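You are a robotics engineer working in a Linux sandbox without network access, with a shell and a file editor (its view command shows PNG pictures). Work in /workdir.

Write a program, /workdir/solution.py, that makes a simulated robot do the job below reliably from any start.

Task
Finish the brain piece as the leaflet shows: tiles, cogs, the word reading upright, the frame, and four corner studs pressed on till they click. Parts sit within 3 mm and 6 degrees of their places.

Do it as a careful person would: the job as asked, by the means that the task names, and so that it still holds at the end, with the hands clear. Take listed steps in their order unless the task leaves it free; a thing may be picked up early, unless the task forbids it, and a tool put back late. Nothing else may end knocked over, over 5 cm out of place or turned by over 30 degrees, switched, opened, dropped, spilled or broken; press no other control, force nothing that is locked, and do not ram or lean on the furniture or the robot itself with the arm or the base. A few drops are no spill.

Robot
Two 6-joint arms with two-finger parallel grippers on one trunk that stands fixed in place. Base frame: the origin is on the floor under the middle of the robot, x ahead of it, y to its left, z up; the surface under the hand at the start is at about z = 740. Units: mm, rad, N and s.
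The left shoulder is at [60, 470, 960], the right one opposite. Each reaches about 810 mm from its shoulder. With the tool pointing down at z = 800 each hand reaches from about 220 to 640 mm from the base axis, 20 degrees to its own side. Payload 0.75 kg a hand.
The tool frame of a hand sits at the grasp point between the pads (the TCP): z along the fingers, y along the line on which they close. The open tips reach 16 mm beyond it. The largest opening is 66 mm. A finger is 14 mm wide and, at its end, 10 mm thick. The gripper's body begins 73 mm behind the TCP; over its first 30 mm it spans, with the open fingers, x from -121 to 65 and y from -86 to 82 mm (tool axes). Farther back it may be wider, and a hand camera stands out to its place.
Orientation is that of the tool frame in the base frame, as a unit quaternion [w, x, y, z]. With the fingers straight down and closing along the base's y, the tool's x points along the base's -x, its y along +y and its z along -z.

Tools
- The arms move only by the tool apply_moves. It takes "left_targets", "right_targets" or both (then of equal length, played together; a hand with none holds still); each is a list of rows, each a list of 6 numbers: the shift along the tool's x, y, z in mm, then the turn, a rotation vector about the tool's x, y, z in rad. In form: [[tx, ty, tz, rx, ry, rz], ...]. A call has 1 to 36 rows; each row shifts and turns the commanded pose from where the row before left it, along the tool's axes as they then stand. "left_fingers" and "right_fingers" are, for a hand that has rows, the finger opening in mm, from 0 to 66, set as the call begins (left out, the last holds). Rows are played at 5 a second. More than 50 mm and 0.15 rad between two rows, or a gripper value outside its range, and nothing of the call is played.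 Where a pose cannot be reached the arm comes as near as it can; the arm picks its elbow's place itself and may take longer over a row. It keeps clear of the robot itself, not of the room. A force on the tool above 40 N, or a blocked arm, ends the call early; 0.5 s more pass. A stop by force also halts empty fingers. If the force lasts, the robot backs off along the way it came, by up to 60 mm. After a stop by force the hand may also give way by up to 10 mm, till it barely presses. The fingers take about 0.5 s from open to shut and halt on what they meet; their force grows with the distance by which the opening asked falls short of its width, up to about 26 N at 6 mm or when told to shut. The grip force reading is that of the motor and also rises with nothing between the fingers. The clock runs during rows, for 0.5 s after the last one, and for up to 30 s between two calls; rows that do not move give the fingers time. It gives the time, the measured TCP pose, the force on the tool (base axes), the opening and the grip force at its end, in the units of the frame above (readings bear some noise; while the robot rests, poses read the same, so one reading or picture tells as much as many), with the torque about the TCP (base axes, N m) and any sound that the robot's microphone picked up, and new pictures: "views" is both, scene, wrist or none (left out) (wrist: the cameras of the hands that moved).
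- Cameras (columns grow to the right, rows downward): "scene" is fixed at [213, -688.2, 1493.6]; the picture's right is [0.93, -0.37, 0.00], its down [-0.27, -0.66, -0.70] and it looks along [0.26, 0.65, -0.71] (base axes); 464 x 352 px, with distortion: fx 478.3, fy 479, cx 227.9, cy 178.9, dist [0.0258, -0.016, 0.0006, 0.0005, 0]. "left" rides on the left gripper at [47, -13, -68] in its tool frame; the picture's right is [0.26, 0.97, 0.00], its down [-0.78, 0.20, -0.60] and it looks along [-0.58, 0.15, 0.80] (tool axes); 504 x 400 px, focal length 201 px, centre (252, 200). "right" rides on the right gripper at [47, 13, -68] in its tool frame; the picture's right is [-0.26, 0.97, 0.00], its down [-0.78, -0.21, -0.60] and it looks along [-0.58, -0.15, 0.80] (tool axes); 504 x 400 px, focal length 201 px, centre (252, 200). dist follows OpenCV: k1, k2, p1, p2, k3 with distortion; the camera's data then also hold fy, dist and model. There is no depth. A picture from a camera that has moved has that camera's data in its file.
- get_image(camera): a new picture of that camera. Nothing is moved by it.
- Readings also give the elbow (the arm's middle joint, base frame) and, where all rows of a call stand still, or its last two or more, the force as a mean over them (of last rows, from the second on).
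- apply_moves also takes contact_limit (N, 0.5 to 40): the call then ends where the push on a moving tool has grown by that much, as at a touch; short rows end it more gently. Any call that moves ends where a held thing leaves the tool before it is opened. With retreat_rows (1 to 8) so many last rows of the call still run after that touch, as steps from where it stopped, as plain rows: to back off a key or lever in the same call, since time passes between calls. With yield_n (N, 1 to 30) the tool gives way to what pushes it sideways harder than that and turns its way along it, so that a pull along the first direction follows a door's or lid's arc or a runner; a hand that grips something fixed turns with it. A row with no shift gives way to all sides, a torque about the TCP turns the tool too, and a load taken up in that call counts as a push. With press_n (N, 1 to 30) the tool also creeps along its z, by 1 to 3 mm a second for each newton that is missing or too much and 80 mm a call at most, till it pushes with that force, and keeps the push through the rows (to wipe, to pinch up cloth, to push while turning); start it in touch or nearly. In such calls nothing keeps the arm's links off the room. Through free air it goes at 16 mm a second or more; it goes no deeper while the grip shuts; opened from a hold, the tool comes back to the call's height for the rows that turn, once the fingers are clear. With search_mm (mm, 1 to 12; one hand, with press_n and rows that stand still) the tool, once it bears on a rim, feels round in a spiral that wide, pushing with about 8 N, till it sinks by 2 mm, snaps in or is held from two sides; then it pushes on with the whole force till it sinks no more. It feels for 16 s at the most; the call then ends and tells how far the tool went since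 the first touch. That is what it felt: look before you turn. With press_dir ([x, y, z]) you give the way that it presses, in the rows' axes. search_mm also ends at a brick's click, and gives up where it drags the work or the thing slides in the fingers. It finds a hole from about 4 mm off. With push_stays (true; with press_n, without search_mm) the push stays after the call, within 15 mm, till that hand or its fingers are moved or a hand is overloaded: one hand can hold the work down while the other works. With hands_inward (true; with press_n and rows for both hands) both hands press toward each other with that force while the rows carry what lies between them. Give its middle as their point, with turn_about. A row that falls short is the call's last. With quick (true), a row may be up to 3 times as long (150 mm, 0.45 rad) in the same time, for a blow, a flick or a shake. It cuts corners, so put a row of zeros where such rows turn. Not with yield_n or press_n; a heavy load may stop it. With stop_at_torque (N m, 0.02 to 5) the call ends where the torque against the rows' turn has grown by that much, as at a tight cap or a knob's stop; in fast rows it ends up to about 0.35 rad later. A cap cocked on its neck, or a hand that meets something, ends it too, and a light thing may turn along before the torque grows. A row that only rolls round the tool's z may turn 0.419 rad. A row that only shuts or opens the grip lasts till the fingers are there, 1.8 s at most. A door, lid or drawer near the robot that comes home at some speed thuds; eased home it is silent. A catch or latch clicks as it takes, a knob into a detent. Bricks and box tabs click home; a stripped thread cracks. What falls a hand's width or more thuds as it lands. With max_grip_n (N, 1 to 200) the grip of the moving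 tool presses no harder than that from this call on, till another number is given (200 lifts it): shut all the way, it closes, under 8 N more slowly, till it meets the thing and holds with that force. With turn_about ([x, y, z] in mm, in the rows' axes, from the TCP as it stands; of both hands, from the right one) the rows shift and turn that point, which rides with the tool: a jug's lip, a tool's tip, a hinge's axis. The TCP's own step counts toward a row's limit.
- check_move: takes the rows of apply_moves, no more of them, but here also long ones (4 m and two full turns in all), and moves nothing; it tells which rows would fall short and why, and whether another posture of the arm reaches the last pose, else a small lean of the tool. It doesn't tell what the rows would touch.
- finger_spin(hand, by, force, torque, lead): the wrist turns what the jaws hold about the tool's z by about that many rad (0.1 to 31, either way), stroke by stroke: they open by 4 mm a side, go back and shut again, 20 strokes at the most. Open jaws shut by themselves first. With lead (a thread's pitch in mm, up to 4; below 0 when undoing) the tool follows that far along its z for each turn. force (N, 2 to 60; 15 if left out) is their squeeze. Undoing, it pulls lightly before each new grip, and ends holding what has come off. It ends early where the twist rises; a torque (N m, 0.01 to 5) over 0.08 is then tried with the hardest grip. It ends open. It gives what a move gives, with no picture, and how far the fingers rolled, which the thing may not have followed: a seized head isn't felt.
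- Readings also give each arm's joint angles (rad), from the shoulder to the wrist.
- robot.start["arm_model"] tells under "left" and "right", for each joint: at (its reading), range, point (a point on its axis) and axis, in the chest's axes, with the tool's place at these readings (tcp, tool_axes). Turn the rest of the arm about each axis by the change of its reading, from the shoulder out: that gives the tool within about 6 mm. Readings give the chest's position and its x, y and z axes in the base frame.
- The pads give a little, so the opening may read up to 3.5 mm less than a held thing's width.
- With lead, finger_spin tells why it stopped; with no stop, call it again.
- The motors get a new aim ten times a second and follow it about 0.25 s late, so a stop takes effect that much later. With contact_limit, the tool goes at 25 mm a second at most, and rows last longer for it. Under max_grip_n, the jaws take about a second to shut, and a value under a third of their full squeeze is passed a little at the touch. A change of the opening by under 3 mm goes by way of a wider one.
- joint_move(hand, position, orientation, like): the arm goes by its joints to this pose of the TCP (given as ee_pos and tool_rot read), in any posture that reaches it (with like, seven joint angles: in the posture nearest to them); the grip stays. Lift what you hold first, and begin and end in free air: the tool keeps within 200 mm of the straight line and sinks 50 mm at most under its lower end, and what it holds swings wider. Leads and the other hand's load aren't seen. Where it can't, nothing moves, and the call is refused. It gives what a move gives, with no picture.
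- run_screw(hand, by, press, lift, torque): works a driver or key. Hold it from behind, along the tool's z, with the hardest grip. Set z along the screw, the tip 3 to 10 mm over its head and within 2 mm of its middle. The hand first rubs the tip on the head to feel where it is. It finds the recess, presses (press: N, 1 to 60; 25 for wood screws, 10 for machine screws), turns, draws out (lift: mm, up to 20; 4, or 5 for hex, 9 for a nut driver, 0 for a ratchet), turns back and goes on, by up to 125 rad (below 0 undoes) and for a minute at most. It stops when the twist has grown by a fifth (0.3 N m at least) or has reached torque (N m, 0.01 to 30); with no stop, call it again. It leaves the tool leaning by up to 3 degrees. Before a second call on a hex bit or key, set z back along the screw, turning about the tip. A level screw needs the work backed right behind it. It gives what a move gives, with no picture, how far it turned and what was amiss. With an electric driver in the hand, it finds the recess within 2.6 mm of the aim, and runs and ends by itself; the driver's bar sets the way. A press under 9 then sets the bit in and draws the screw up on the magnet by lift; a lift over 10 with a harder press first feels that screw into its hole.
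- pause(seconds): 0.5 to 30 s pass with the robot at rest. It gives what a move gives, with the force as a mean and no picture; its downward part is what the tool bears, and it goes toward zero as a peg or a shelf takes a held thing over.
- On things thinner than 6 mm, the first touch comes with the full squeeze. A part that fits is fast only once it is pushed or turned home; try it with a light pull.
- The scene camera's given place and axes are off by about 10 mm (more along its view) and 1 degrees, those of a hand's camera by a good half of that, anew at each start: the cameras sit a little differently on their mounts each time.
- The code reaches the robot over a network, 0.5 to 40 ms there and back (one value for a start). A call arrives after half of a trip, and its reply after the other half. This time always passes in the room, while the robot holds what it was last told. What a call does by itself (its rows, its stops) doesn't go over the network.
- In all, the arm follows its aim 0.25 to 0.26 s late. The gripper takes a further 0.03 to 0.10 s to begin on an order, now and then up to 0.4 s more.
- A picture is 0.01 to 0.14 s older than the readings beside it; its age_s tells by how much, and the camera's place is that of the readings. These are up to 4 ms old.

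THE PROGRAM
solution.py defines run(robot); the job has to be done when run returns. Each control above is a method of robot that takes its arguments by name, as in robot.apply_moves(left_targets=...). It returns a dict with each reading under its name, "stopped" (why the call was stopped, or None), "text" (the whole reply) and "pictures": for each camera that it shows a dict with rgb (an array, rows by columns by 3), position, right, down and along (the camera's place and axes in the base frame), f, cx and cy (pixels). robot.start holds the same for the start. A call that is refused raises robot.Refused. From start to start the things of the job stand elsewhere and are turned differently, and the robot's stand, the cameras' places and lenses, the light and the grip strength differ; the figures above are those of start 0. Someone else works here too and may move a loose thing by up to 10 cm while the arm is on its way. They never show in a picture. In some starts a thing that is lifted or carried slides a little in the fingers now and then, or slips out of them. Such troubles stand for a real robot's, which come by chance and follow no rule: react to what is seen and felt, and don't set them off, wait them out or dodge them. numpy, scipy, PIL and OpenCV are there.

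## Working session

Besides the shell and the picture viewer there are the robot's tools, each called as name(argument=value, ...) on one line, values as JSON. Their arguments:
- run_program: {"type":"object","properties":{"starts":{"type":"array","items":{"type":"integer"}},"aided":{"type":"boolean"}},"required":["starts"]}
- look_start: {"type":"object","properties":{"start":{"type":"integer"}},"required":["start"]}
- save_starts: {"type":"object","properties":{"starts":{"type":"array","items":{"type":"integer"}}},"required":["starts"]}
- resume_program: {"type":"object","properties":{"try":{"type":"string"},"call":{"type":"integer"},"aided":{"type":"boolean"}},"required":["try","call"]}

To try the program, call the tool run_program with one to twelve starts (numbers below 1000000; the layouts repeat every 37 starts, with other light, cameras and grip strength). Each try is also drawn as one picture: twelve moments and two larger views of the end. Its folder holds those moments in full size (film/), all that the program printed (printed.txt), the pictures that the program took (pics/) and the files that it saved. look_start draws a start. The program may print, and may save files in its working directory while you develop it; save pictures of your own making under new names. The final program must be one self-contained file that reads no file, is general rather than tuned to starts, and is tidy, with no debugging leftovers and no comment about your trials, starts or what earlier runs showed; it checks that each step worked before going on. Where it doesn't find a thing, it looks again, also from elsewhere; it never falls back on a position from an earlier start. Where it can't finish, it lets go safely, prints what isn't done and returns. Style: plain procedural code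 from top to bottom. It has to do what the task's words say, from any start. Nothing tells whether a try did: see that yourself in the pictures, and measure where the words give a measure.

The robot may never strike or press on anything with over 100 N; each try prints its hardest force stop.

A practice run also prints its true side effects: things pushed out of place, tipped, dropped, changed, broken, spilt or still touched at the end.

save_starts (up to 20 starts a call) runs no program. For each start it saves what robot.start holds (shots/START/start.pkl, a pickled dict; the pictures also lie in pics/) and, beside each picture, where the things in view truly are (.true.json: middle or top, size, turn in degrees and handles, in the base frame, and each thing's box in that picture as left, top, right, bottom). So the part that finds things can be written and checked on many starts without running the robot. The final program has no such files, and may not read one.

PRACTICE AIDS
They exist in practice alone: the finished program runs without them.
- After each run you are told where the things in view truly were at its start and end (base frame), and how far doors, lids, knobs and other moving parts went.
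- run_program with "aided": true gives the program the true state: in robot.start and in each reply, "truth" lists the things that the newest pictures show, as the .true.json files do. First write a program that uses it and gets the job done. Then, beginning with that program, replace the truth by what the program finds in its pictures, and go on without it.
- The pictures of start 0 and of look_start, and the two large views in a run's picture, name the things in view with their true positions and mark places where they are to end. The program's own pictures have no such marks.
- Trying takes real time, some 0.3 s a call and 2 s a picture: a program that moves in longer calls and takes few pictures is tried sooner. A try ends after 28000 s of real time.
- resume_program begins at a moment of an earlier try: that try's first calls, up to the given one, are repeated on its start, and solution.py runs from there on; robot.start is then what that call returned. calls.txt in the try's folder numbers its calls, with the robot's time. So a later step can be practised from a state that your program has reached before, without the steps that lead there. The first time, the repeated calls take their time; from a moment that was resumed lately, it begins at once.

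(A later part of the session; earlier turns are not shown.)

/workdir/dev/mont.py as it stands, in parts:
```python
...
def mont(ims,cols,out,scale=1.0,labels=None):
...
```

```bash
cd /workdir && df -h . | tail -1; mkdir -p src && cat > src/10_geometry.py <<'E'
"""Builds the brain piece: tiles, cogs, word, frame bars and corner studs.

The hand cameras measure everything. Known shapes are fitted to the edges in their pictures; the
panel serves as the target on which each arm is calibrated. Poses are 4x4 matrices, in mm and rad.
"""
import cv2
import numpy as np
from scipy.spatial import ConvexHull
from scipy.spatial.transform import Rotation

HANDS = ("left", "right")
SIDE = {"left": 1.0, "right": -1.0}
DEG = np.pi / 180
UP = np.array([0.0, 0.0, 1.0])


# ---------------------------------------------------------------- poses

def pose(rot=np.eye(3), place=(0, 0, 0)):
    out = np.eye(4)
    out[:3, :3] = rot
    out[:3, 3] = place
    return out


def inverse(frame):
    return pose(frame[:3, :3].T, -frame[:3, :3].T @ frame[:3, 3])


def carry(frame, points):
    return np.asarray(points, float) @ frame[:3, :3].T + frame[:3, 3]


def shift(x, y, z):
    return pose(place=(x, y, z))


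def twist(step):
    """The pose of a shift followed by a rotation vector."""
    return pose(cv2.Rodrigues(np.array(step[3:], float))[0], step[:3])


def untwist(frame):
    return np.r_[frame[:3, 3], Rotation.from_matrix(frame[:3, :3]).as_rotvec()]


def rot_x(a):
    return np.array([[1, 0, 0], [0, np.cos(a), -np.sin(a)], [0, np.sin(a), np.cos(a)]])


def rot_y(a):
    return np.array([[np.cos(a), 0, np.sin(a)], [0, 1, 0], [-np.sin(a), 0, np.cos(a)]])


def rot_z(a):
    return np.array([[np.cos(a), -np.sin(a), 0], [np.sin(a), np.cos(a), 0], [0, 0, 1]])


def level(x, y, z, yaw):
    return pose(rot_z(yaw), (x, y, z))


def yaw_of(frame):
    return np.arctan2(frame[1, 0], frame[0, 0])


def tilt_of(frame):
    return np.arccos(np.clip(frame[2, 2], -1, 1))


def wrap(angle, period=2 * np.pi):
    return (angle + period / 2) % period - period / 2


def unit(vectors):
    return vectors / (np.linalg.norm(vectors, axis=-1, keepdims=True) + 1e-12)


def tool_rot(heading, lean):
    """Fingers down, their tips leaning toward the heading, which is also where the camera looks."""
    return rot_z(heading) @ rot_y(-lean) @ np.diag([-1.0, 1.0, -1.0])


def heading_of(tool):
    return np.arctan2(-tool[0, 1], tool[1, 1])


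def frame_shift_matrix(frame):
    """Turns a small twist given in a frame into the same motion given in its parent."""
    rot, place = frame[:3, :3], frame[:3, 3]
    return np.block([[rot, np.cross(place, rot.T).T], [np.zeros((3, 3)), rot]])


E
cat > src/20_arm.py <<'E'
# ---------------------------------------------------------------- the arms

UPPER_ARM = np.array([60.0, 0.0, 300.0])
FOREARM = 300.0
HAND_LENGTH = 199.7
WRIST_TO_TOOL = np.array([[0, 0, 1], [0, 1, 0], [-1, 0, 0.0]])
MOST_REACH = 599.0
MOUNT = {"left": twist([47.5, -12.6, -68.0, -0.5443, -0.4190, 1.2650]),
         "right": twist([47.5, 12.6, -68.3, -0.4482, -0.5835, 1.7594])}
# How far an aim must lie below or above a joint's angle before friction lets the joint move.
DEAD_BAND = np.array([[-3, -38, -6, -5, -8, -5], [3, 8, 13, 5, 2, 5]]) * 1e-3
# Spread of an arm's errors: joint zeros, camera mount, shoulder pose, sag, link lengths.
ARM_SPREAD = np.r_[np.array([1, 1, 1.5, 3, 3, 3]) * DEG, [6, 6, 8], [0.6 * DEG] * 3,
                   [3, 3, 3], [0.25 * DEG] * 3, [0.4 * DEG] * 4, [0.7] * 2]


def shoulder(hand):
    return np.array([60.0, 470.0 * SIDE[hand], 960.0])


def azimuth(hand, place):
    away = place - shoulder(hand)
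    return np.arctan2(away[1], away[0])


def forward(hand, joints, longer=(0, 0)):
    upper = rot_z(joints[0]) @ rot_y(joints[1])
    fore = upper @ rot_y(joints[2])
    wrist = fore @ rot_x(joints[3]) @ rot_y(joints[4]) @ rot_x(joints[5])
    place = (shoulder(hand) + upper @ (UPPER_ARM + longer[0] * UP) + fore[:, 0] * (FOREARM + longer[1])
             + wrist[:, 0] * HAND_LENGTH)
    return pose(wrist @ WRIST_TO_TOOL, place)


def wrist_reach(hand, tool):
    return np.linalg.norm(tool[:3, 3] - HAND_LENGTH * tool[:3, 2] - shoulder(hand))


def backward(hand, tool):
    wrist = tool[:3, 3] - HAND_LENGTH * tool[:3, 2] - shoulder(hand)
    far, upper = np.linalg.norm(wrist), np.linalg.norm(UPPER_ARM)
    crank = np.arctan2(UPPER_ARM[0], UPPER_ARM[2])
    at_shoulder = np.arccos(np.clip((upper ** 2 + far ** 2 - FOREARM ** 2) / (2 * upper * far), -1, 1))
    at_elbow = np.arccos(np.clip((upper ** 2 + FOREARM ** 2 - far ** 2) / (2 * upper * FOREARM), -1, 1))
    swing = np.arctan2(wrist[1], wrist[0])
    lift = np.pi / 2 - np.arcsin(wrist[2] / far) - at_shoulder - crank
    bend = np.pi / 2 - at_elbow + crank
    rest = (rot_z(swing) @ rot_y(lift + bend)).T @ tool[:3, :3] @ WRIST_TO_TOOL.T
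    return np.array([swing, lift, bend, np.arctan2(rest[1, 0], -rest[2, 0]),
                     np.arccos(np.clip(rest[0, 0], -1, 1)), np.arctan2(rest[0, 1], rest[0, 2])])


def true_tool(hand, joints, errors):
    """Where the tool truly is at these joint readings."""
    pitch = joints[1] + joints[2]
    hand_lever = np.cos(pitch) * np.cos(joints[4]) - np.sin(pitch) * np.sin(joints[4]) * np.cos(joints[3])
    load = [0.7 * np.sin(joints[1] + 0.2) + 0.5 * np.cos(pitch), np.cos(pitch) + 0.3 * hand_lever,
            -np.cos(pitch) * np.sin(joints[4]) * np.sin(joints[3]), hand_lever]
    tool = forward(hand, joints + errors[:6] + np.r_[0, errors[18:22] * load, 0], errors[22:24])
    base = pose(place=shoulder(hand))
    return base @ twist(errors[12:18]) @ inverse(base) @ tool


def camera_mount(hand, errors):
    return MOUNT[hand] @ twist(errors[6:12])


def joints_for(job, hand, tool):
    """The joint readings at which the tool truly has this pose."""
    aim = tool
    for _ in range(4):
        joints = backward(hand, aim)
        aim = forward(hand, joints) @ inverse(true_tool(hand, joints, job[hand]["errors"])) @ tool
    return backward(hand, aim)


def tool_now(job, hand):
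    return true_tool(hand, job[hand]["joints"], job[hand]["errors"])


def read_pose(reply, hand):
    w, x, y, z = reply[hand + "_tool_rot"]
    rot = Rotation.from_quat([x, y, z, w]).as_matrix()
    return pose(rot, reply[hand + "_ee_pos"])


def take_readings(job, reply):
    for hand in HANDS:
        job[hand]["joints"] = backward(hand, read_pose(reply, hand))
        job[hand]["width"] = reply[hand + "_width"]
    job["reply"] = reply


def send(job, hand, aims, opening=None, look=False, **options):
    """Plays a list of joint aims as rows; a look returns the hand camera's view at their end."""
    arm, rows = job[hand], []
    for joints in aims:
        target = forward(hand, joints)
        step = untwist(inverse(arm["aim"]) @ target)
        pieces = int(max(np.linalg.norm(step[:3]) / 48, np.linalg.norm(step[3:]) / 0.145)) + 1
        for left in range(pieces, 0, -1):
            row = untwist(inverse(arm["aim"]) @ target) / left
            rows.append([float(value) for value in row])
            arm["aim"] = arm["aim"] @ twist(row)
    if opening is not None:
        options[hand + "_fingers"] = arm["opening"] = float(np.clip(opening, 0, 66))
    for first in range(0, len(rows), 36):
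        last = first + 36 >= len(rows)
        reply = job["robot"].apply_moves(**{hand + "_targets": rows[first:first + 36]}, **options,
                                         views="wrist" if look and last else "none")
        take_readings(job, reply)
        if reply["stopped"]:
            print("The", hand, "arm was stopped:", reply["stopped"])
            arm["aim"] = read_pose(reply, hand)
            break
    if look:
        if hand not in reply["pictures"]:
            reply = job["robot"].get_image(camera=hand)
        return make_view(job, hand, reply["pictures"][hand])


def follow(job, hand, path, rest=1, **options):
    """Moves through joint readings, aiming past each by the dead band of the way that it turns."""
    arm = job[hand]
    lead = backward(hand, arm["aim"]) - arm["joints"]
    lead = np.clip(lead, arm["band"][0], arm["band"][1])
    before, aims = arm["joints"], []
    for joints in path:
        change = joints - before
        lead = np.where(change > 2e-4, arm["band"][1], np.where(change < -2e-4, arm["band"][0], lead))
        aims.append(joints + lead)
        before = joints
    return send(job, hand, aims + aims[-1:] * rest, **options)


def glide(hand, start, end, stride=35.0):
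    """Tool poses along a straight line, turning the way round that the wrist allows."""
    headings = [wrap(heading_of(tool) - azimuth(hand, tool[:3, 3])) + azimuth(hand, tool[:3, 3])
                for tool in (start, end)]
    first, last = (rot_z(-heading) @ tool[:3, :3] for heading, tool in zip(headings, (start, end)))
    tip = Rotation.from_matrix(first.T @ last).as_rotvec()
    turn = np.hypot(headings[1] - headings[0], np.linalg.norm(tip))
    count = int(max(np.linalg.norm(end[:3, 3] - start[:3, 3]) / stride, turn / 0.125)) + 1
    tools = []
    for part in np.arange(1, count + 1) / count:
        rot = rot_z(headings[0] + part * (headings[1] - headings[0])) @ first @ cv2.Rodrigues(part * tip)[0]
        tool = pose(rot, start[:3, 3] + part * (end[:3, 3] - start[:3, 3]))
        excess = wrist_reach(hand, tool) - MOST_REACH
        if excess > 0 and part < 1:
            outward = tool[:3, 3] - HAND_LENGTH * tool[:3, 2] - shoulder(hand)
            tool[:2, 3] -= excess * unit(outward[:2])
        tools.append(tool)
    return tools


def move(job, hand, tools, stride=35.0, **options):
    """Moves the tool in straight lines through true poses."""
    path, start = [], tool_now(job, hand)
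    for tool in tools:
        path += glide(hand, start, tool, stride)
        start = tool
    return follow(job, hand, [joints_for(job, hand, tool) for tool in path], **options)


E
cat > src/30_shapes.py <<'E'
# ---------------------------------------------------------------- shapes

TABLE_Z, BOARD_Z, PANEL_Z = 740.0, 746.0, 756.0
PAPER_Z, COLLAR_Z, POST_Z, POST_AT = 4.5, 5.0, 25.2, 88.0
POCKETS = {"red tile": (40.4, -24.0), "teal tile": (37.3, 42.2)}
AXLES = {"small cog": (-55.0, -4.0), "large cog": (-47.0, -47.0)}
SLOT = (22.0, -58.0)
CORNERS = [(u * POST_AT, v * POST_AT) for u in (-1, 1) for v in (-1, 1)]
EDGE_FIELDS = ("point", "along", "face", "other", "tint", "sharp")
# What an edge looks like from its inside: any change, lighter, darker or of a colour.
ANY, LIGHT, DARK, RED, TEAL, GOLD, GRAY = range(7)


def box_corners(low, high):
    return np.array([[x, y, z] for x in (low[0], high[0]) for y in (low[1], high[1]) for z in (low[2], high[2])],
                    float)


def ring(centre, radius, z, count, start=0.0):
    angles = start + np.arange(count) * 2 * np.pi / count
    return np.c_[centre[0] + radius * np.cos(angles), centre[1] + radius * np.sin(angles), np.full(count, float(z))]


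def rectangle(centre, half_u, half_v, z):
    return np.array([[centre[0] + u * half_u, centre[1] + v * half_v, z]
                     for u, v in ((-1, -1), (1, -1), (1, 1), (-1, 1))], float)


def turned(centre, profile, count=24):
    """The corners of a body of revolution with the given (radius, z) rings."""
    return np.vstack([ring(centre, radius, z, count) for radius, z in profile])


def solid(corners):
    """A convex body as the planes that bound it."""
    return np.unique(np.round(ConvexHull(corners).equations, 4), axis=0)


def moved_solid(frame, planes):
    normals = planes[:, :3] @ frame[:3, :3].T
    return np.c_[normals, planes[:, 3] - normals @ frame[:3, 3]]


def edge(start, end, face, other, tint, spacing):
    """Samples of the edge between two faces; the first face lies on its left."""
    length = np.linalg.norm(end - start)
    count = max(1, int(round(length / spacing)) - 1)
    points = start + (np.arange(1, count + 1) / (count + 1))[:, None] * (end - start)
    sharp = not 0.7 < face @ other < 0.9999
    return [(point, (end - start) / length, face, other, tint, sharp) for point in points]


def outline(corners, tint, spacing=2.0, face=UP):
    """Samples of a flat outline, listed anticlockwise."""
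    return [sample for start, end in zip(corners, np.roll(corners, -1, 0))
            for sample in edge(start, end, face, face, tint, spacing)]


def body_edges(corners, tint, spacing=2.0):
    """Samples of all edges of a convex body."""
    hull, samples = ConvexHull(corners), []
    for index, (triangle, neighbours) in enumerate(zip(hull.simplices, hull.neighbors)):
        for apex, neighbour in enumerate(neighbours):
            face, other = hull.equations[index, :3], hull.equations[neighbour, :3]
            if neighbour > index and face @ other < 0.9999:
                start, end = corners[np.delete(triangle, apex)]
                if np.cross(end - start, corners[triangle[apex]] - start) @ face < 0:
                    start, end = end, start
                samples += edge(start, end, face, other, tint, spacing)
    return samples


def shape(samples, bodies):
    out = {name: np.array(column) for name, column in zip(EDGE_FIELDS, zip(*samples))}
    out["solids"] = [solid(corners) for corners in bodies]
    out["corners"] = np.vstack(bodies)
    return out


def panel_shape():
    plate = box_corners((-100, -100, -8.6), (100, 100, 0))
    paper = box_corners((-39.3, -40.8, 0), (62.85, 64.8, PAPER_Z))
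    samples = [sample[:5] + (False,) for sample in body_edges(plate, DARK, 5)]
    samples += outline(rectangle((11.77, 12.0), 51.08, 52.77, PAPER_Z), LIGHT, 3)
    samples += outline(rectangle(SLOT, 30.8, 8.85, 0), DARK, 4)
    bodies = [plate, paper]
    for centre in POCKETS.values():
        samples += outline(rectangle(centre, 9.3, 9.3, PAPER_Z), DARK, 3)
    for centre in AXLES.values():
        samples += outline(ring(centre, 6.9, COLLAR_Z, 18), GOLD)
        bodies.append(turned(centre, [(3, 0), (3, 17)], 8))
    for centre in CORNERS:
        post = turned(centre, [(3.9, 0), (3.9, POST_Z)], 20)
        samples += [sample for sample in body_edges(post, ANY) if sample[0][2] > 2]
        bodies.append(turned(centre, [(3.8, 0), (3.8, POST_Z)], 10))
    return shape(samples, bodies)


def finger_corners(width, side):
    """A finger's tapering end and its root, in the tool frame."""
    end = [[8.55, 0, 16.5], [-1.6, 0, 16], [-27, 6.4, -60], [22, 6.4, -60], [24, 35.5, -60], [-27, 35.5, -60]]
    root = box_corners((-25, 12, -70), (22, 56, -24))
    return [(np.array(corners) + [0, width / 2, 0]) * [1, side, 1] for corners in (end, root)]


def finger_solids(width):
    return [solid(corners) for side in (-1, 1) for corners in finger_corners(width, side)]


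def finger_shape(width):
    """The outline of both fingers as their camera sees it."""
    line = np.array([[14.75, 14.47, -15], [8.55, 0.15, 16.5], [-1.58, -0.1, 15.97], [-20.24, 4.74, -40]])
    samples = []
    for side in (-1, 1):
        corners = ((line + [0, width / 2, 0]) * [1, side, 1])[::-side]
        face = unit(np.array([0.6, 0, -0.8]))
        for start, end in zip(corners, corners[1:]):
            samples += edge(start, end, face, face, DARK, np.linalg.norm(end - start) / 12)
    return dict(shape(samples, [box_corners((0, 0, 0), (1, 1, 1))]), solids=[])


E
cat > src/40_fit.py <<'E'
# ---------------------------------------------------------------- fitting shapes to pictures

def make_view(job, hand, picture):
    """A picture with the joint readings that belong to it."""
    arm = job[hand]
    axes = Rotation.from_matrix(np.array([picture[name] for name in ("right", "down", "along")]).T).as_matrix()
    tool = pose(axes @ MOUNT[hand][:3, :3].T, forward(hand, arm["joints"])[:3, 3])
    arm["joints"] = backward(hand, tool)
    return {"hand": hand, "joints": arm["joints"], "width": arm["width"], "raw": picture["rgb"],
            "rgb": picture["rgb"].astype(np.float32) * arm["balance"],
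            "f": picture["f"], "centre": np.array([picture["cx"], picture["cy"]]) - 0.5}


def view_tool(job, view):
    return true_tool(view["hand"], view["joints"], job[view["hand"]]["errors"])


def view_camera(job, view):
    return view_tool(job, view) @ camera_mount(view["hand"], job[view["hand"]]["errors"])


def project(view, points):
    return view["f"] * points[..., :2] / np.maximum(points[..., 2:], 1e-3) + view["centre"]


def in_picture(view, points, margin=3):
    pixels, size = project(view, points), np.array(view["rgb"].shape[1::-1])
    return (points[..., 2] > 10) & np.all((pixels > margin) & (pixels < size - 1 - margin), axis=-1)


def hidden(eye, points, solids, margin=0.0):
    """Which points lie behind any of the solids, each grown by the margin."""
    out = np.zeros(len(points), bool)
    for planes in solids:
        at_eye = planes[:, :3] @ eye + planes[:, 3] - margin
        at_point = points @ planes[:, :3].T + planes[:, 3] - margin
        crossing = at_eye / (at_eye - at_point + 1e-12)
        enters = np.where((at_eye > 0) & (at_point <= 0), crossing, 0).max(1)
        leaves = np.where((at_eye <= 0) & (at_point > 0), crossing, 1).min(1)
        out |= (enters < leaves) & ~((at_eye > 0) & (at_point > 0)).any(1)
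    return out


def ramp(value, low, high):
    return np.clip((value - low) / (high - low), 0, 1)


def likeness(rgb, tint):
    """How well colours match a tint, from 0 to 1."""
    red, green, blue = np.moveaxis(rgb + 6, -1, 0)
    if tint == RED:
        return ramp(1 - np.maximum(green, blue) / red, 0.30, 0.45)
    if tint == TEAL:
        return ramp(1 - red / np.minimum(green, blue), 0.10, 0.28)
    if tint == GOLD:
        return ramp(1 - blue / green, 0.38, 0.55) * ramp(green / red, 0.52, 0.66)
    return ramp(blue / red, 0.68, 0.85)


def visible_edges(view, model, frame, blocks, margin):
    """The samples of a shape that a camera sees; frame and blocks are given in the camera's frame."""
    eye = inverse(frame)[:3, 3]
    toward = eye - model["point"]
    front, behind = ((toward * model[name]).sum(1) > 0 for name in ("face", "other"))
    crease = front & behind & (model["face"] != model["other"]).any(1)
    index = np.flatnonzero((front != behind) | (front & behind & model["sharp"]))
    index = index[in_picture(view, carry(frame, model["point"][index]))]
    index = index[~hidden(eye, model["point"][index], model["solids"], -0.2)]
    points = carry(frame, model["point"][index])
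    keep = ~hidden(np.zeros(3), points, blocks, margin)
    index, points = index[keep], points[keep]
    along = np.where(front[index, None], 1, -1) * model["along"][index] @ frame[:3, :3].T
    pixels = project(view, points)
    tangent = unit(project(view, points + 0.05 * along) - pixels)
    return {"index": index, "point": points, "pixel": pixels, "tangent": tangent,
            "normal": np.c_[-tangent[:, 1], tangent[:, 0]],
            "tint": np.where(crease[index], ANY, model["tint"][index])}


def edge_strength(view, edges, reach):
    """The evidence for each edge sample at half-pixel steps along its outward normal."""
    steps = np.arange(-reach - 2, reach + 2.01, 0.5)
    colours = 0
    for aside in (-0.8, 0.8):
        at = (edges["pixel"] + aside * edges["tangent"])[:, None] + steps[:, None] * edges["normal"][:, None]
        colours = colours + 0.5 * cv2.remap(view["rgb"], at.astype(np.float32), None, cv2.INTER_CUBIC,
                                            borderMode=cv2.BORDER_REPLICATE)
    change = colours[:, 5:-3] - colours[:, 3:-5]
    slope = np.linalg.norm(change, axis=2) / np.sqrt(3)
    inner, outer = np.maximum(colours[:, 1:-7], 0), np.maximum(colours[:, 7:-1], 0)
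    belief = np.ones_like(slope)
    for tint in np.unique(edges["tint"]):
        rows = edges["tint"] == tint
        if tint in (LIGHT, DARK):
            belief[rows] = change[rows].sum(2) * (1 if tint == DARK else -1) > 0
        elif tint != ANY:
            belief[rows] = 0.04 + np.maximum(likeness(inner[rows], tint) - likeness(outer[rows], tint), 0)
    return steps[4:-4], slope, belief


def find_edges(view, edges, reach):
    """For each sample, how far along its normal the edge lies, and how sure that is."""
    steps, slope, belief = edge_strength(view, edges, reach)
    peak = np.zeros(slope.shape, bool)
    peak[:, 1:-1] = (slope[:, 1:-1] >= slope[:, :-2]) & (slope[:, 1:-1] > slope[:, 2:])
    score = peak * belief * slope / (slope + 12)
    best = np.clip(np.argmax(score * np.exp(-0.8 * (steps / reach) ** 2), 1), 1, len(steps) - 2)
    rows = np.arange(len(best))
    low, top, high = slope[rows, best - 1], slope[rows, best], slope[rows, best + 1]
    offset = steps[best] + 0.25 * np.clip((low - high) / (low - 2 * top + high - 1e-6), -1, 1)
    return offset, score[rows, best] * (top > 2.5)


def fit_shape(model, frame, sights, expected, stiffness, reaches):
    """Moves a shape till its edges lie on those of the pictures.

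    Each sight is a view, its camera's pose, the solids in the way and their margin. The stiffness
    (an inverse covariance, in the shape's axes) holds the shape to its expected pose.
    """
    result = {"pose": frame, "information": np.zeros((6, 6)), "match": 0.0, "count": 0}
    for reach in reaches:
        found = []
        for view, camera, blocks, margin in sights:
            edges = visible_edges(view, model, inverse(camera) @ frame, blocks, margin)
            if len(edges["index"]):
                offset, sure = find_edges(view, edges, reach)
                found.append((view, inverse(camera), model["point"][edges["index"]], edges["normal"],
                              edges["pixel"] + offset[:, None] * edges["normal"], sure))
        if not found:
            return dict(result, match=0.0, count=0)
        sure = np.concatenate([item[5] for item in found])
        for _ in range(3):
            slopes, misses = [], []
            for view, to_camera, local, normal, target, _ in found:
                in_camera = to_camera @ frame
                points = carry(in_camera, local)
                misses.append(((target - project(view, points)) * normal).sum(1))
                pull = np.c_[normal, -(normal * points[:, :2]).sum(1) / points[:, 2]] * view["f"] / points[:, 2:]
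                pull = pull @ in_camera[:3, :3]
                slopes.append(np.c_[pull, np.cross(local, pull)])
            slopes, misses = np.vstack(slopes), np.concatenate(misses)
            weight = sure / (1 + (misses / (0.22 * reach)) ** 2) / (0.2 * reach) ** 2
            weight *= min(1, 80 / len(sure))
            information = slopes.T @ (weight[:, None] * slopes)
            pulled = slopes.T @ (weight * misses) + stiffness @ untwist(inverse(frame) @ expected)
            frame = frame @ twist(np.linalg.solve(information + stiffness, pulled))
        result = {"pose": frame, "information": information, "count": len(sure),
                  "match": float(np.mean(np.minimum(sure / 0.4, 1) * np.exp(-0.5 * (misses / 0.7) ** 2)))}
    return result


def held_to(spread):
    return np.diag(1 / np.array(spread, float) ** 2)


def sight_of(job, view, others=(), margin=1.0):
    """A view as fit_shape takes it, with the fingers and other (pose, shape) things in the way."""
    camera = view_camera(job, view)
    to_camera = inverse(camera_mount(view["hand"], job[view["hand"]]["errors"]))
    blocks = [moved_solid(to_camera, planes) for planes in finger_solids(view["width"])]
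    for frame, model in others:
        blocks += [moved_solid(inverse(camera) @ frame, planes) for planes in model["solids"]]
    return view, camera, blocks, margin


def best_start(model, frames, sight):
    """Of many nearby poses, the one whose outline lies best on the picture's edges."""
    view, camera, blocks, margin = sight
    reach = 24
    edges = visible_edges(view, model, inverse(camera) @ frames[0], blocks, margin)
    if not len(edges["index"]):
        return frames[0]
    steps, slope, belief = edge_strength(view, edges, reach)
    score = cv2.GaussianBlur((belief * slope / (slope + 20)).astype(np.float32), (9, 1), 2)
    in_camera = inverse(camera) @ np.array(frames)
    points = model["point"][edges["index"]] @ in_camera[:, :3, :3].transpose(0, 2, 1) + in_camera[:, None, :3, 3]
    offset = ((project(view, points) - edges["pixel"]) * edges["normal"]).sum(2)
    column = np.clip(np.round((offset + reach) * 2).astype(int), 0, len(steps) - 1)
    return frames[int(np.argmax((score[np.arange(len(score)), column] * (abs(offset) < reach)).sum(1)))]


E
cat > src/50_calib.py <<'E'
# ---------------------------------------------------------------- maps of the table

MAP_LOW, MAP_HIGH = np.array([180.0, -640.0]), np.array([900.0, 640.0])


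def table_map(job, view, z, cell, camera=None):
    """A view laid flat on the plane at height z (rows along x, columns along y), and where it holds."""
    sight = sight_of(job, view)
    x, y = np.meshgrid(*(np.arange(low, high, cell) for low, high in zip(MAP_LOW, MAP_HIGH)), indexing="ij")
    points = carry(inverse(sight[1]), np.dstack([x, y, np.full(x.shape, z)]))
    pixels = project(view, points).astype(np.float32)
    free = cv2.remap(free_pixels(view, sight[2]), pixels, None, cv2.INTER_NEAREST)
    return (cv2.remap(view["rgb"], pixels, None, cv2.INTER_LINEAR),
            (free > 0) & (points[..., 2] > 10) & (np.linalg.norm(points, axis=2) < 2.1 * (sight[1][2, 3] - z)))


def free_pixels(view, blocks):
    """The pixels that the fingers leave free."""
    rows, columns = view["rgb"].shape[:2]
    grid = np.dstack(np.meshgrid(np.arange(0, columns, 4), np.arange(0, rows, 4))) + 1.5
    rays = np.dstack([(grid - view["centre"]) / view["f"], np.ones(grid.shape[:2])]).reshape(-1, 3)
    free = ~hidden(np.zeros(3), rays * 150, blocks, 1.5).reshape(grid.shape[:2])
    return cv2.resize(free.astype(np.uint8), (columns, rows), interpolation=cv2.INTER_NEAREST)


def match_pattern(flat, valid, cell, pattern, size, yaws):
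    """Where a pattern (a function of u and v, 0 where it tells nothing) best fits a map."""
    best = (-1.0, None)
    valid = valid.astype(np.float32)
    flat = flat.astype(np.float32) * valid
    x, y = np.meshgrid(*[np.arange(-size, size + 1) * cell] * 2, indexing="ij")
    for yaw in yaws:
        wanted = pattern(x * np.cos(yaw) + y * np.sin(yaw), y * np.cos(yaw) - x * np.sin(yaw)).astype(np.float32)
        used = (wanted != 0).astype(np.float32)
        count, sum_a, sum_aa, sum_b, sum_bb, sum_ab = (
            cv2.filter2D(a, -1, b, borderType=cv2.BORDER_CONSTANT) for a, b in (
                (valid, used), (flat, used), (flat * flat, used), (valid, wanted), (valid, wanted ** 2),
                (flat, wanted)))
        count = np.maximum(count, 1)
        spread = np.maximum(sum_aa - sum_a ** 2 / count, 0.02 * count) * np.maximum(sum_bb - sum_b ** 2 / count, 1)
        score = (sum_ab - sum_a * sum_b / count) / np.sqrt(spread) * np.sqrt(count / used.sum())
        at = np.unravel_index(np.argmax(score), score.shape)
        if score[at] > best[0]:
            best = (float(score[at]), (*(MAP_LOW + np.array(at) * cell), yaw))
    return best


def panel_pattern(u, v):
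    out = np.where(np.maximum(abs(u), abs(v)) < 100, 0.3, np.where(np.maximum(abs(u), abs(v)) < 112, 1.1, 0))
    out[(abs(u - 11.8) < 51) & (abs(v - 12) < 53)] = 1.7
    for centre in POCKETS.values():
        out[np.maximum(abs(u - centre[0]), abs(v - centre[1])) < 10] = 0.2
    for centre in AXLES.values():
        out[np.hypot(u - centre[0], v - centre[1]) < 7] = 1.2
    return out


def spot_panel(job, view, yaws):
    """A score and the panel's rough pose in one view."""
    flat, valid = table_map(job, view, PANEL_Z + 2, 4.0)
    score, (x, y, yaw) = match_pattern(np.log(flat.mean(2) + 25), valid, 4.0, panel_pattern, 40, yaws)
    return score, level(x, y, PANEL_Z, yaw)


# ---------------------------------------------------------------- calibration

def measure_fingers(job, hand, views):
    """Finds how the camera sits on the hand from the open fingers, which are dark in every view."""
    brightest = np.sort([view["rgb"].mean(2) for view in views], axis=0)[-2]
    view = dict(views[0], rgb=np.dstack([brightest] * 3))
    model, sight = finger_shape(66.0), (view, MOUNT[hand], [], 0)
    stiffness = frame_shift_matrix(inverse(MOUNT[hand]))
    stiffness = stiffness.T @ held_to(ARM_SPREAD[6:12]) @ stiffness
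    frame = np.eye(4)
    for step in (2.5, 1.0):
        grid = np.stack(np.meshgrid(*[np.r_[0, -6:0, 1:7] * step] * 3), -1).reshape(-1, 3)
        frame = best_start(model, [shift(*offset) @ frame for offset in grid], sight)
    fit = fit_shape(model, frame, [sight], np.eye(4), stiffness, (6, 4, 3, 2, 2))
    if fit["match"] > 0.6:
        job[hand]["mount"] = inverse(fit["pose"]) @ MOUNT[hand]
        job[hand]["errors"][6:12] = untwist(inverse(MOUNT[hand]) @ job[hand]["mount"])
    return fit["match"] > 0.6


def calibration_misses(job, hand, errors, panel):
    """How badly an arm's errors and the panel's pose explain all that its camera has measured."""
    arm, mount = job[hand], camera_mount(hand, errors)
    misses = [untwist(mount @ inverse(arm["mount"])) / [0.4, 0.15, 0.4, 0.3 * DEG, 0.3 * DEG, 0.2 * DEG]]
    for joints, seen, root in arm["keys"]:
        misses.append(root @ untwist(seen @ inverse(panel) @ true_tool(hand, joints, errors)))
    return np.array(misses)


def calibrate(job, rounds=2):
    """Fits the errors of both arms and the panel's place to all key views."""
    size = len(ARM_SPREAD)
    scale = np.r_[ARM_SPREAD, ARM_SPREAD, 100, 100, 1]
    state = np.r_[job["left"]["errors"], job["right"]["errors"], job["panel"][:2, 3], yaw_of(job["panel"])]
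    for _ in range(rounds):
        normal = np.diag(np.r_[np.ones(2 * size), 0.01, 0.01, 0.01])
        pull = np.r_[-state[:-3] / scale[:-3], 0, 0, 0]
        for number, hand in enumerate(HANDS):
            if "mount" not in job[hand]:
                continue
            columns = np.r_[number * size:(number + 1) * size, 2 * size:2 * size + 3]
            tries = [state[columns] + nudge for nudge in np.vstack([0 * columns, np.diag(scale[columns] * 1e-4)])]
            misses = np.array([calibration_misses(job, hand, own[:-3], level(own[-3], own[-2], PANEL_Z, own[-1]))
                               for own in tries])
            weight = np.repeat(1 / np.sqrt(1 + (misses[0] ** 2).sum(1) / 20), 6)
            slopes = (misses[1:] - misses[0]).reshape(len(columns), -1) / 1e-4
            normal[np.ix_(columns, columns)] += (slopes * weight) @ slopes.T
            pull[columns] -= slopes @ (weight * misses[0].ravel())
        state = state + np.linalg.solve(normal, pull) * scale
    job["left"]["errors"], job["right"]["errors"] = state[:size], state[size:-3]
    job["panel"] = level(state[-3], state[-2], PANEL_Z, state[-1])


def track_panel(job, view, start, spread, reaches, others=()):
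    """The panel's pose as one view shows it; spread tells how far off the tool may be."""
    to_tool = frame_shift_matrix(inverse(view_tool(job, view)) @ start)
    stiffness = to_tool.T @ held_to([spread] * 3 + [spread * 0.2 * DEG] * 3) @ to_tool
    return fit_shape(job["shapes"]["panel"], start, [sight_of(job, view, others)], start, stiffness, reaches)


def add_key(job, view, fit):
    """Keeps a view of the panel for the calibration."""
    hand = view["hand"]
    seen = inverse(view_tool(job, view)) @ fit["pose"]
    to_panel = frame_shift_matrix(inverse(seen))
    information = to_panel.T @ fit["information"] @ to_panel + held_to([30] * 3 + [0.2] * 3)
    spread = np.linalg.inv(information) + np.diag(np.array([0.2] * 3 + [0.06 * DEG] * 3) ** 2)
    in_camera = inverse(view_camera(job, view)) @ fit["pose"]
    job[hand]["keys"].append((view["joints"], in_camera, np.linalg.cholesky(np.linalg.inv(spread)).T))


E
python3 - <<'E'
s=open('/workdir/src/50_calib.py').read()
s=s.replace("misses.append(root @ untwist(seen @ inverse(panel) @ true_tool(hand, joints, errors)))","misses.append(root @ untwist(mount @ seen @ inverse(panel) @ true_tool(hand, joints, errors)))")
s=s.replace("def table_map(job, view, z, cell, camera=None):","def table_map(job, view, z, cell):")
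open('/workdir/src/50_calib.py','w').write(s)
E
cat > dev/build.sh <<'E'
#!/bin/bash
# usage: build.sh [extra files...]  -> solution.py ; always refreshes dev/core.py
cd /workdir; cat src/*.py > dev/core.py; cat dev/core.py "$@" > solution.py; python3 -m py_compile solution.py
E
chmod +x dev/build.sh; cat src/*.py > dev/core.py
cat > dev/t1.py <<'E'
import sys,pickle,time; sys.path.insert(0,'dev'); from core import *; from mont import mont
np.set_printoptions(suppress=True,linewidth=200,precision=2)
def overlay(job,view,items,s=2,gamma=0.8):
    im=cv2.resize(cv2.cvtColor((255*(view['raw']/255.)**gamma).astype(np.uint8),cv2.COLOR_RGB2BGR),None,fx=s,fy=s,interpolation=cv2.INTER_CUBIC)
    for frame,model,sight in items:
        e=visible_edges(view,model,inverse(sight[1])@frame,sight[2],sight[3])
        for a,n in zip(e['pixel'],e['normal']): cv2.circle(im,tuple(int(x) for x in (a+.5)*s),1,(0,255,0),-1)
    return im
if __name__=='__main__':
  ims=[]
  for run in ['005_start5','005_start9','005_start22']:
    L=pickle.load(open('runs/'+run+'/log.pkl','rb'))
    job={h:dict(errors=np.zeros(24),balance=np.ones(3,np.float32),keys=[]) for h in HANDS}; job['shapes']={'panel':panel_shape()}
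    V={h:[] for h in HANDS}
    for k,a,r in L:
        if a.get('tag')=='cal': take_readings(job,r); V[a['h']].append(make_view(job,a['h'],r['pictures'][a['h']]))
    for h in HANDS:
        t=time.time(); print(measure_fingers(job,h,V[h][:6]),job[h]['errors'][6:9],job[h]['errors'][9:12]/DEG,time.time()-t)
    t=time.time(); S=[spot_panel(job,v,np.arange(0,360,7.5)*DEG) for v in V['left'][:3]]; print([(round(s,2),f[:2,3],yaw_of(f)/DEG) for s,f in S],time.time()-t)
    job['panel']=max(S,key=lambda s:s[0])[1]
    for h in HANDS:
        for i,v in enumerate(V[h]):
            t=time.time()
            if i<3: sc,st=spot_panel(job,v,yaw_of(job['panel'])+np.arange(-9,10,3)*DEG); fit=track_panel(job,v,st,15,(10,8,6,4,3,2,2))
            else: sc=0; fit=track_panel(job,v,job['panel'],3,(6,4,3,2,2))
            e=untwist(inverse(view_tool(job,v))@fit['pose']@inverse(job['panel'])@view_tool(job,v)); t1=time.time()
            if i in(0,5) and run=='005_start5': ims.append(overlay(job,v,[(fit['pose'],job['shapes']['panel'],sight_of(job,v))]))
            if fit['match']>0.55: add_key(job,v,fit); calibrate(job)
            if i<5 or i%3==0: print(h,i,'%.2f match %.2f n %d'%(sc,fit['match'],fit['count']),e[:3],e[3:]/DEG,'%.2f %.2f'%(t1-t,time.time()-t1))
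    print(job['panel'][:2,3],yaw_of(job['panel'])/DEG)
    for h in HANDS: print(job[h]['errors']/ARM_SPREAD, (calibration_misses(job,h,job[h]['errors'],job['panel'])**2).sum(1))
  mont(ims,2,'dev/a.png')
E
python3 dev/t1.py
```

```text
/dev/vda        252G  2.0G   80G   3% /
True [ 4.09  0.99 -9.48] [ 0.04 -1.13  0.23] 0.25082969665527344
False [0. 0. 0.] [0. 0. 0.] 0.22185015678405762
[(0.72, array([452., -48.]), np.float64(-90.00000000000001)), (0.74, array([456., -60.]), np.float64(-90.00000000000001)), (0.7, array([460., -60.]), np.float64(-90.00000000000001))] 4.452460765838623
left 0 0.74 match 0.95 n 464 [ 8.07 -4.32 -3.75] [-0.55  0.73  2.99] 0.38 0.09
left 1 0.77 match 0.96 n 426 [ 2.   -3.19 -1.02] [ 0.45 -0.15 -0.48] 0.37 0.09
left 2 0.75 match 0.95 n 412 [ 0.89 -0.34  0.09] [ 0.01 -0.37  0.41] 0.36 0.12
left 3 0.00 match 0.97 n 467 [ 0.06  0.96 -0.28] [0.23 0.15 0.08] 0.08 0.15
left 4 0.00 match 0.93 n 335 [-0.38  0.25 -0.93] [-0.1   0.08 -0.18] 0.07 0.18
left 6 0.00 match 0.94 n 421 [ 0.25 -0.14 -0.63] [0.02 0.04 0.02] 0.07 0.24
left 9 0.00 match 0.97 n 358 [-0.27  0.26 -0.15] [-0.06  0.22 -0.18] 0.07 0.34
left 12 0.00 match 0.94 n 389 [-0.75 -0.34  0.36] [ 0.15 -0.    0.12] 0.07 0.39
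left 15 0.00 match 0.96 n 379 [ 0.75  0.04 -0.45] [ 0.08 -0.04  0.04] 0.07 0.54
right 0 0.71 match 0.89 n 432 [ 3.63 -8.69 -3.36] [-1.92  0.77 -0.86] 0.37 0.57
right 1 0.81 match 0.92 n 523 [-2.44 -2.62 -4.93] [-0.92  2.46 -1.17] 0.39 0.55
right 2 0.69 match 0.93 n 293 [-2.15 -4.71  2.61] [-0.19  2.41 -0.11] 0.33 0.56
right 3 0.00 match 0.56 n 222 [-2.23 -1.    2.96] [-0.72  1.28 -1.02] 0.05 0.55
right 4 0.00 match 0.43 n 310 [-1.14 -0.45  4.55] [-0.39  0.89 -0.62] 0.06 0.00
right 6 0.00 match 0.92 n 481 [ 1.17 -5.96 -3.54] [-1.17  1.89 -0.77] 0.08 0.54
right 9 0.00 match 0.44 n 323 [ 7.36 -1.48 -1.07] [ 0.04 -0.85 -0.55] 0.06 0.00
right 12 0.00 match 0.60 n 485 [ 4.8  -6.49 -2.89] [-0.83  0.44 -0.69] 0.07 0.57
right 15 0.00 match 0.81 n 172 [-2.94 -0.88  3.7 ] [ 0.64  2.05 -0.12] 0.05 0.54
[442.09 -54.11] -90.50740206595675
[ 0.    0.09 -0.15 -0.6   0.23 -0.4   0.41  0.14 -1.06 -0.42 -0.72  0.97 -0.    0.   -0.01 -0.99  0.34  0.   -0.28  1.3  -0.22 -0.57 -1.52 -1.04] [18.88  8.29  6.79  3.44  8.02  8.41  5.03  4.42  3.69 12.37  5.5  11.94  0.87 13.88  8.27  4.38  6.15]Traceback (most recent call last):
  File "/workdir/dev/t1.py", line 31, in <module>
    for h in HANDS: print(job[h]['errors']/ARM_SPREAD, (calibration_misses(job,h,job[h]['errors'],job['panel'])**2).sum(1))
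                                                        ~~~~~~~~~~~~~~~~~~^^^^^^^^^^^^^^^^^^^^^^^^^^^^^^^^^^^^^
  File "/workdir/dev/core.py", line 647, in calibration_misses
    misses = [untwist(mount @ inverse(arm["mount"])) / [0.4, 0.15, 0.4, 0.3 * DEG, 0.3 * DEG, 0.2 * DEG]]
                                      ~~~^^^^^^^^^
KeyError: 'mount'
```

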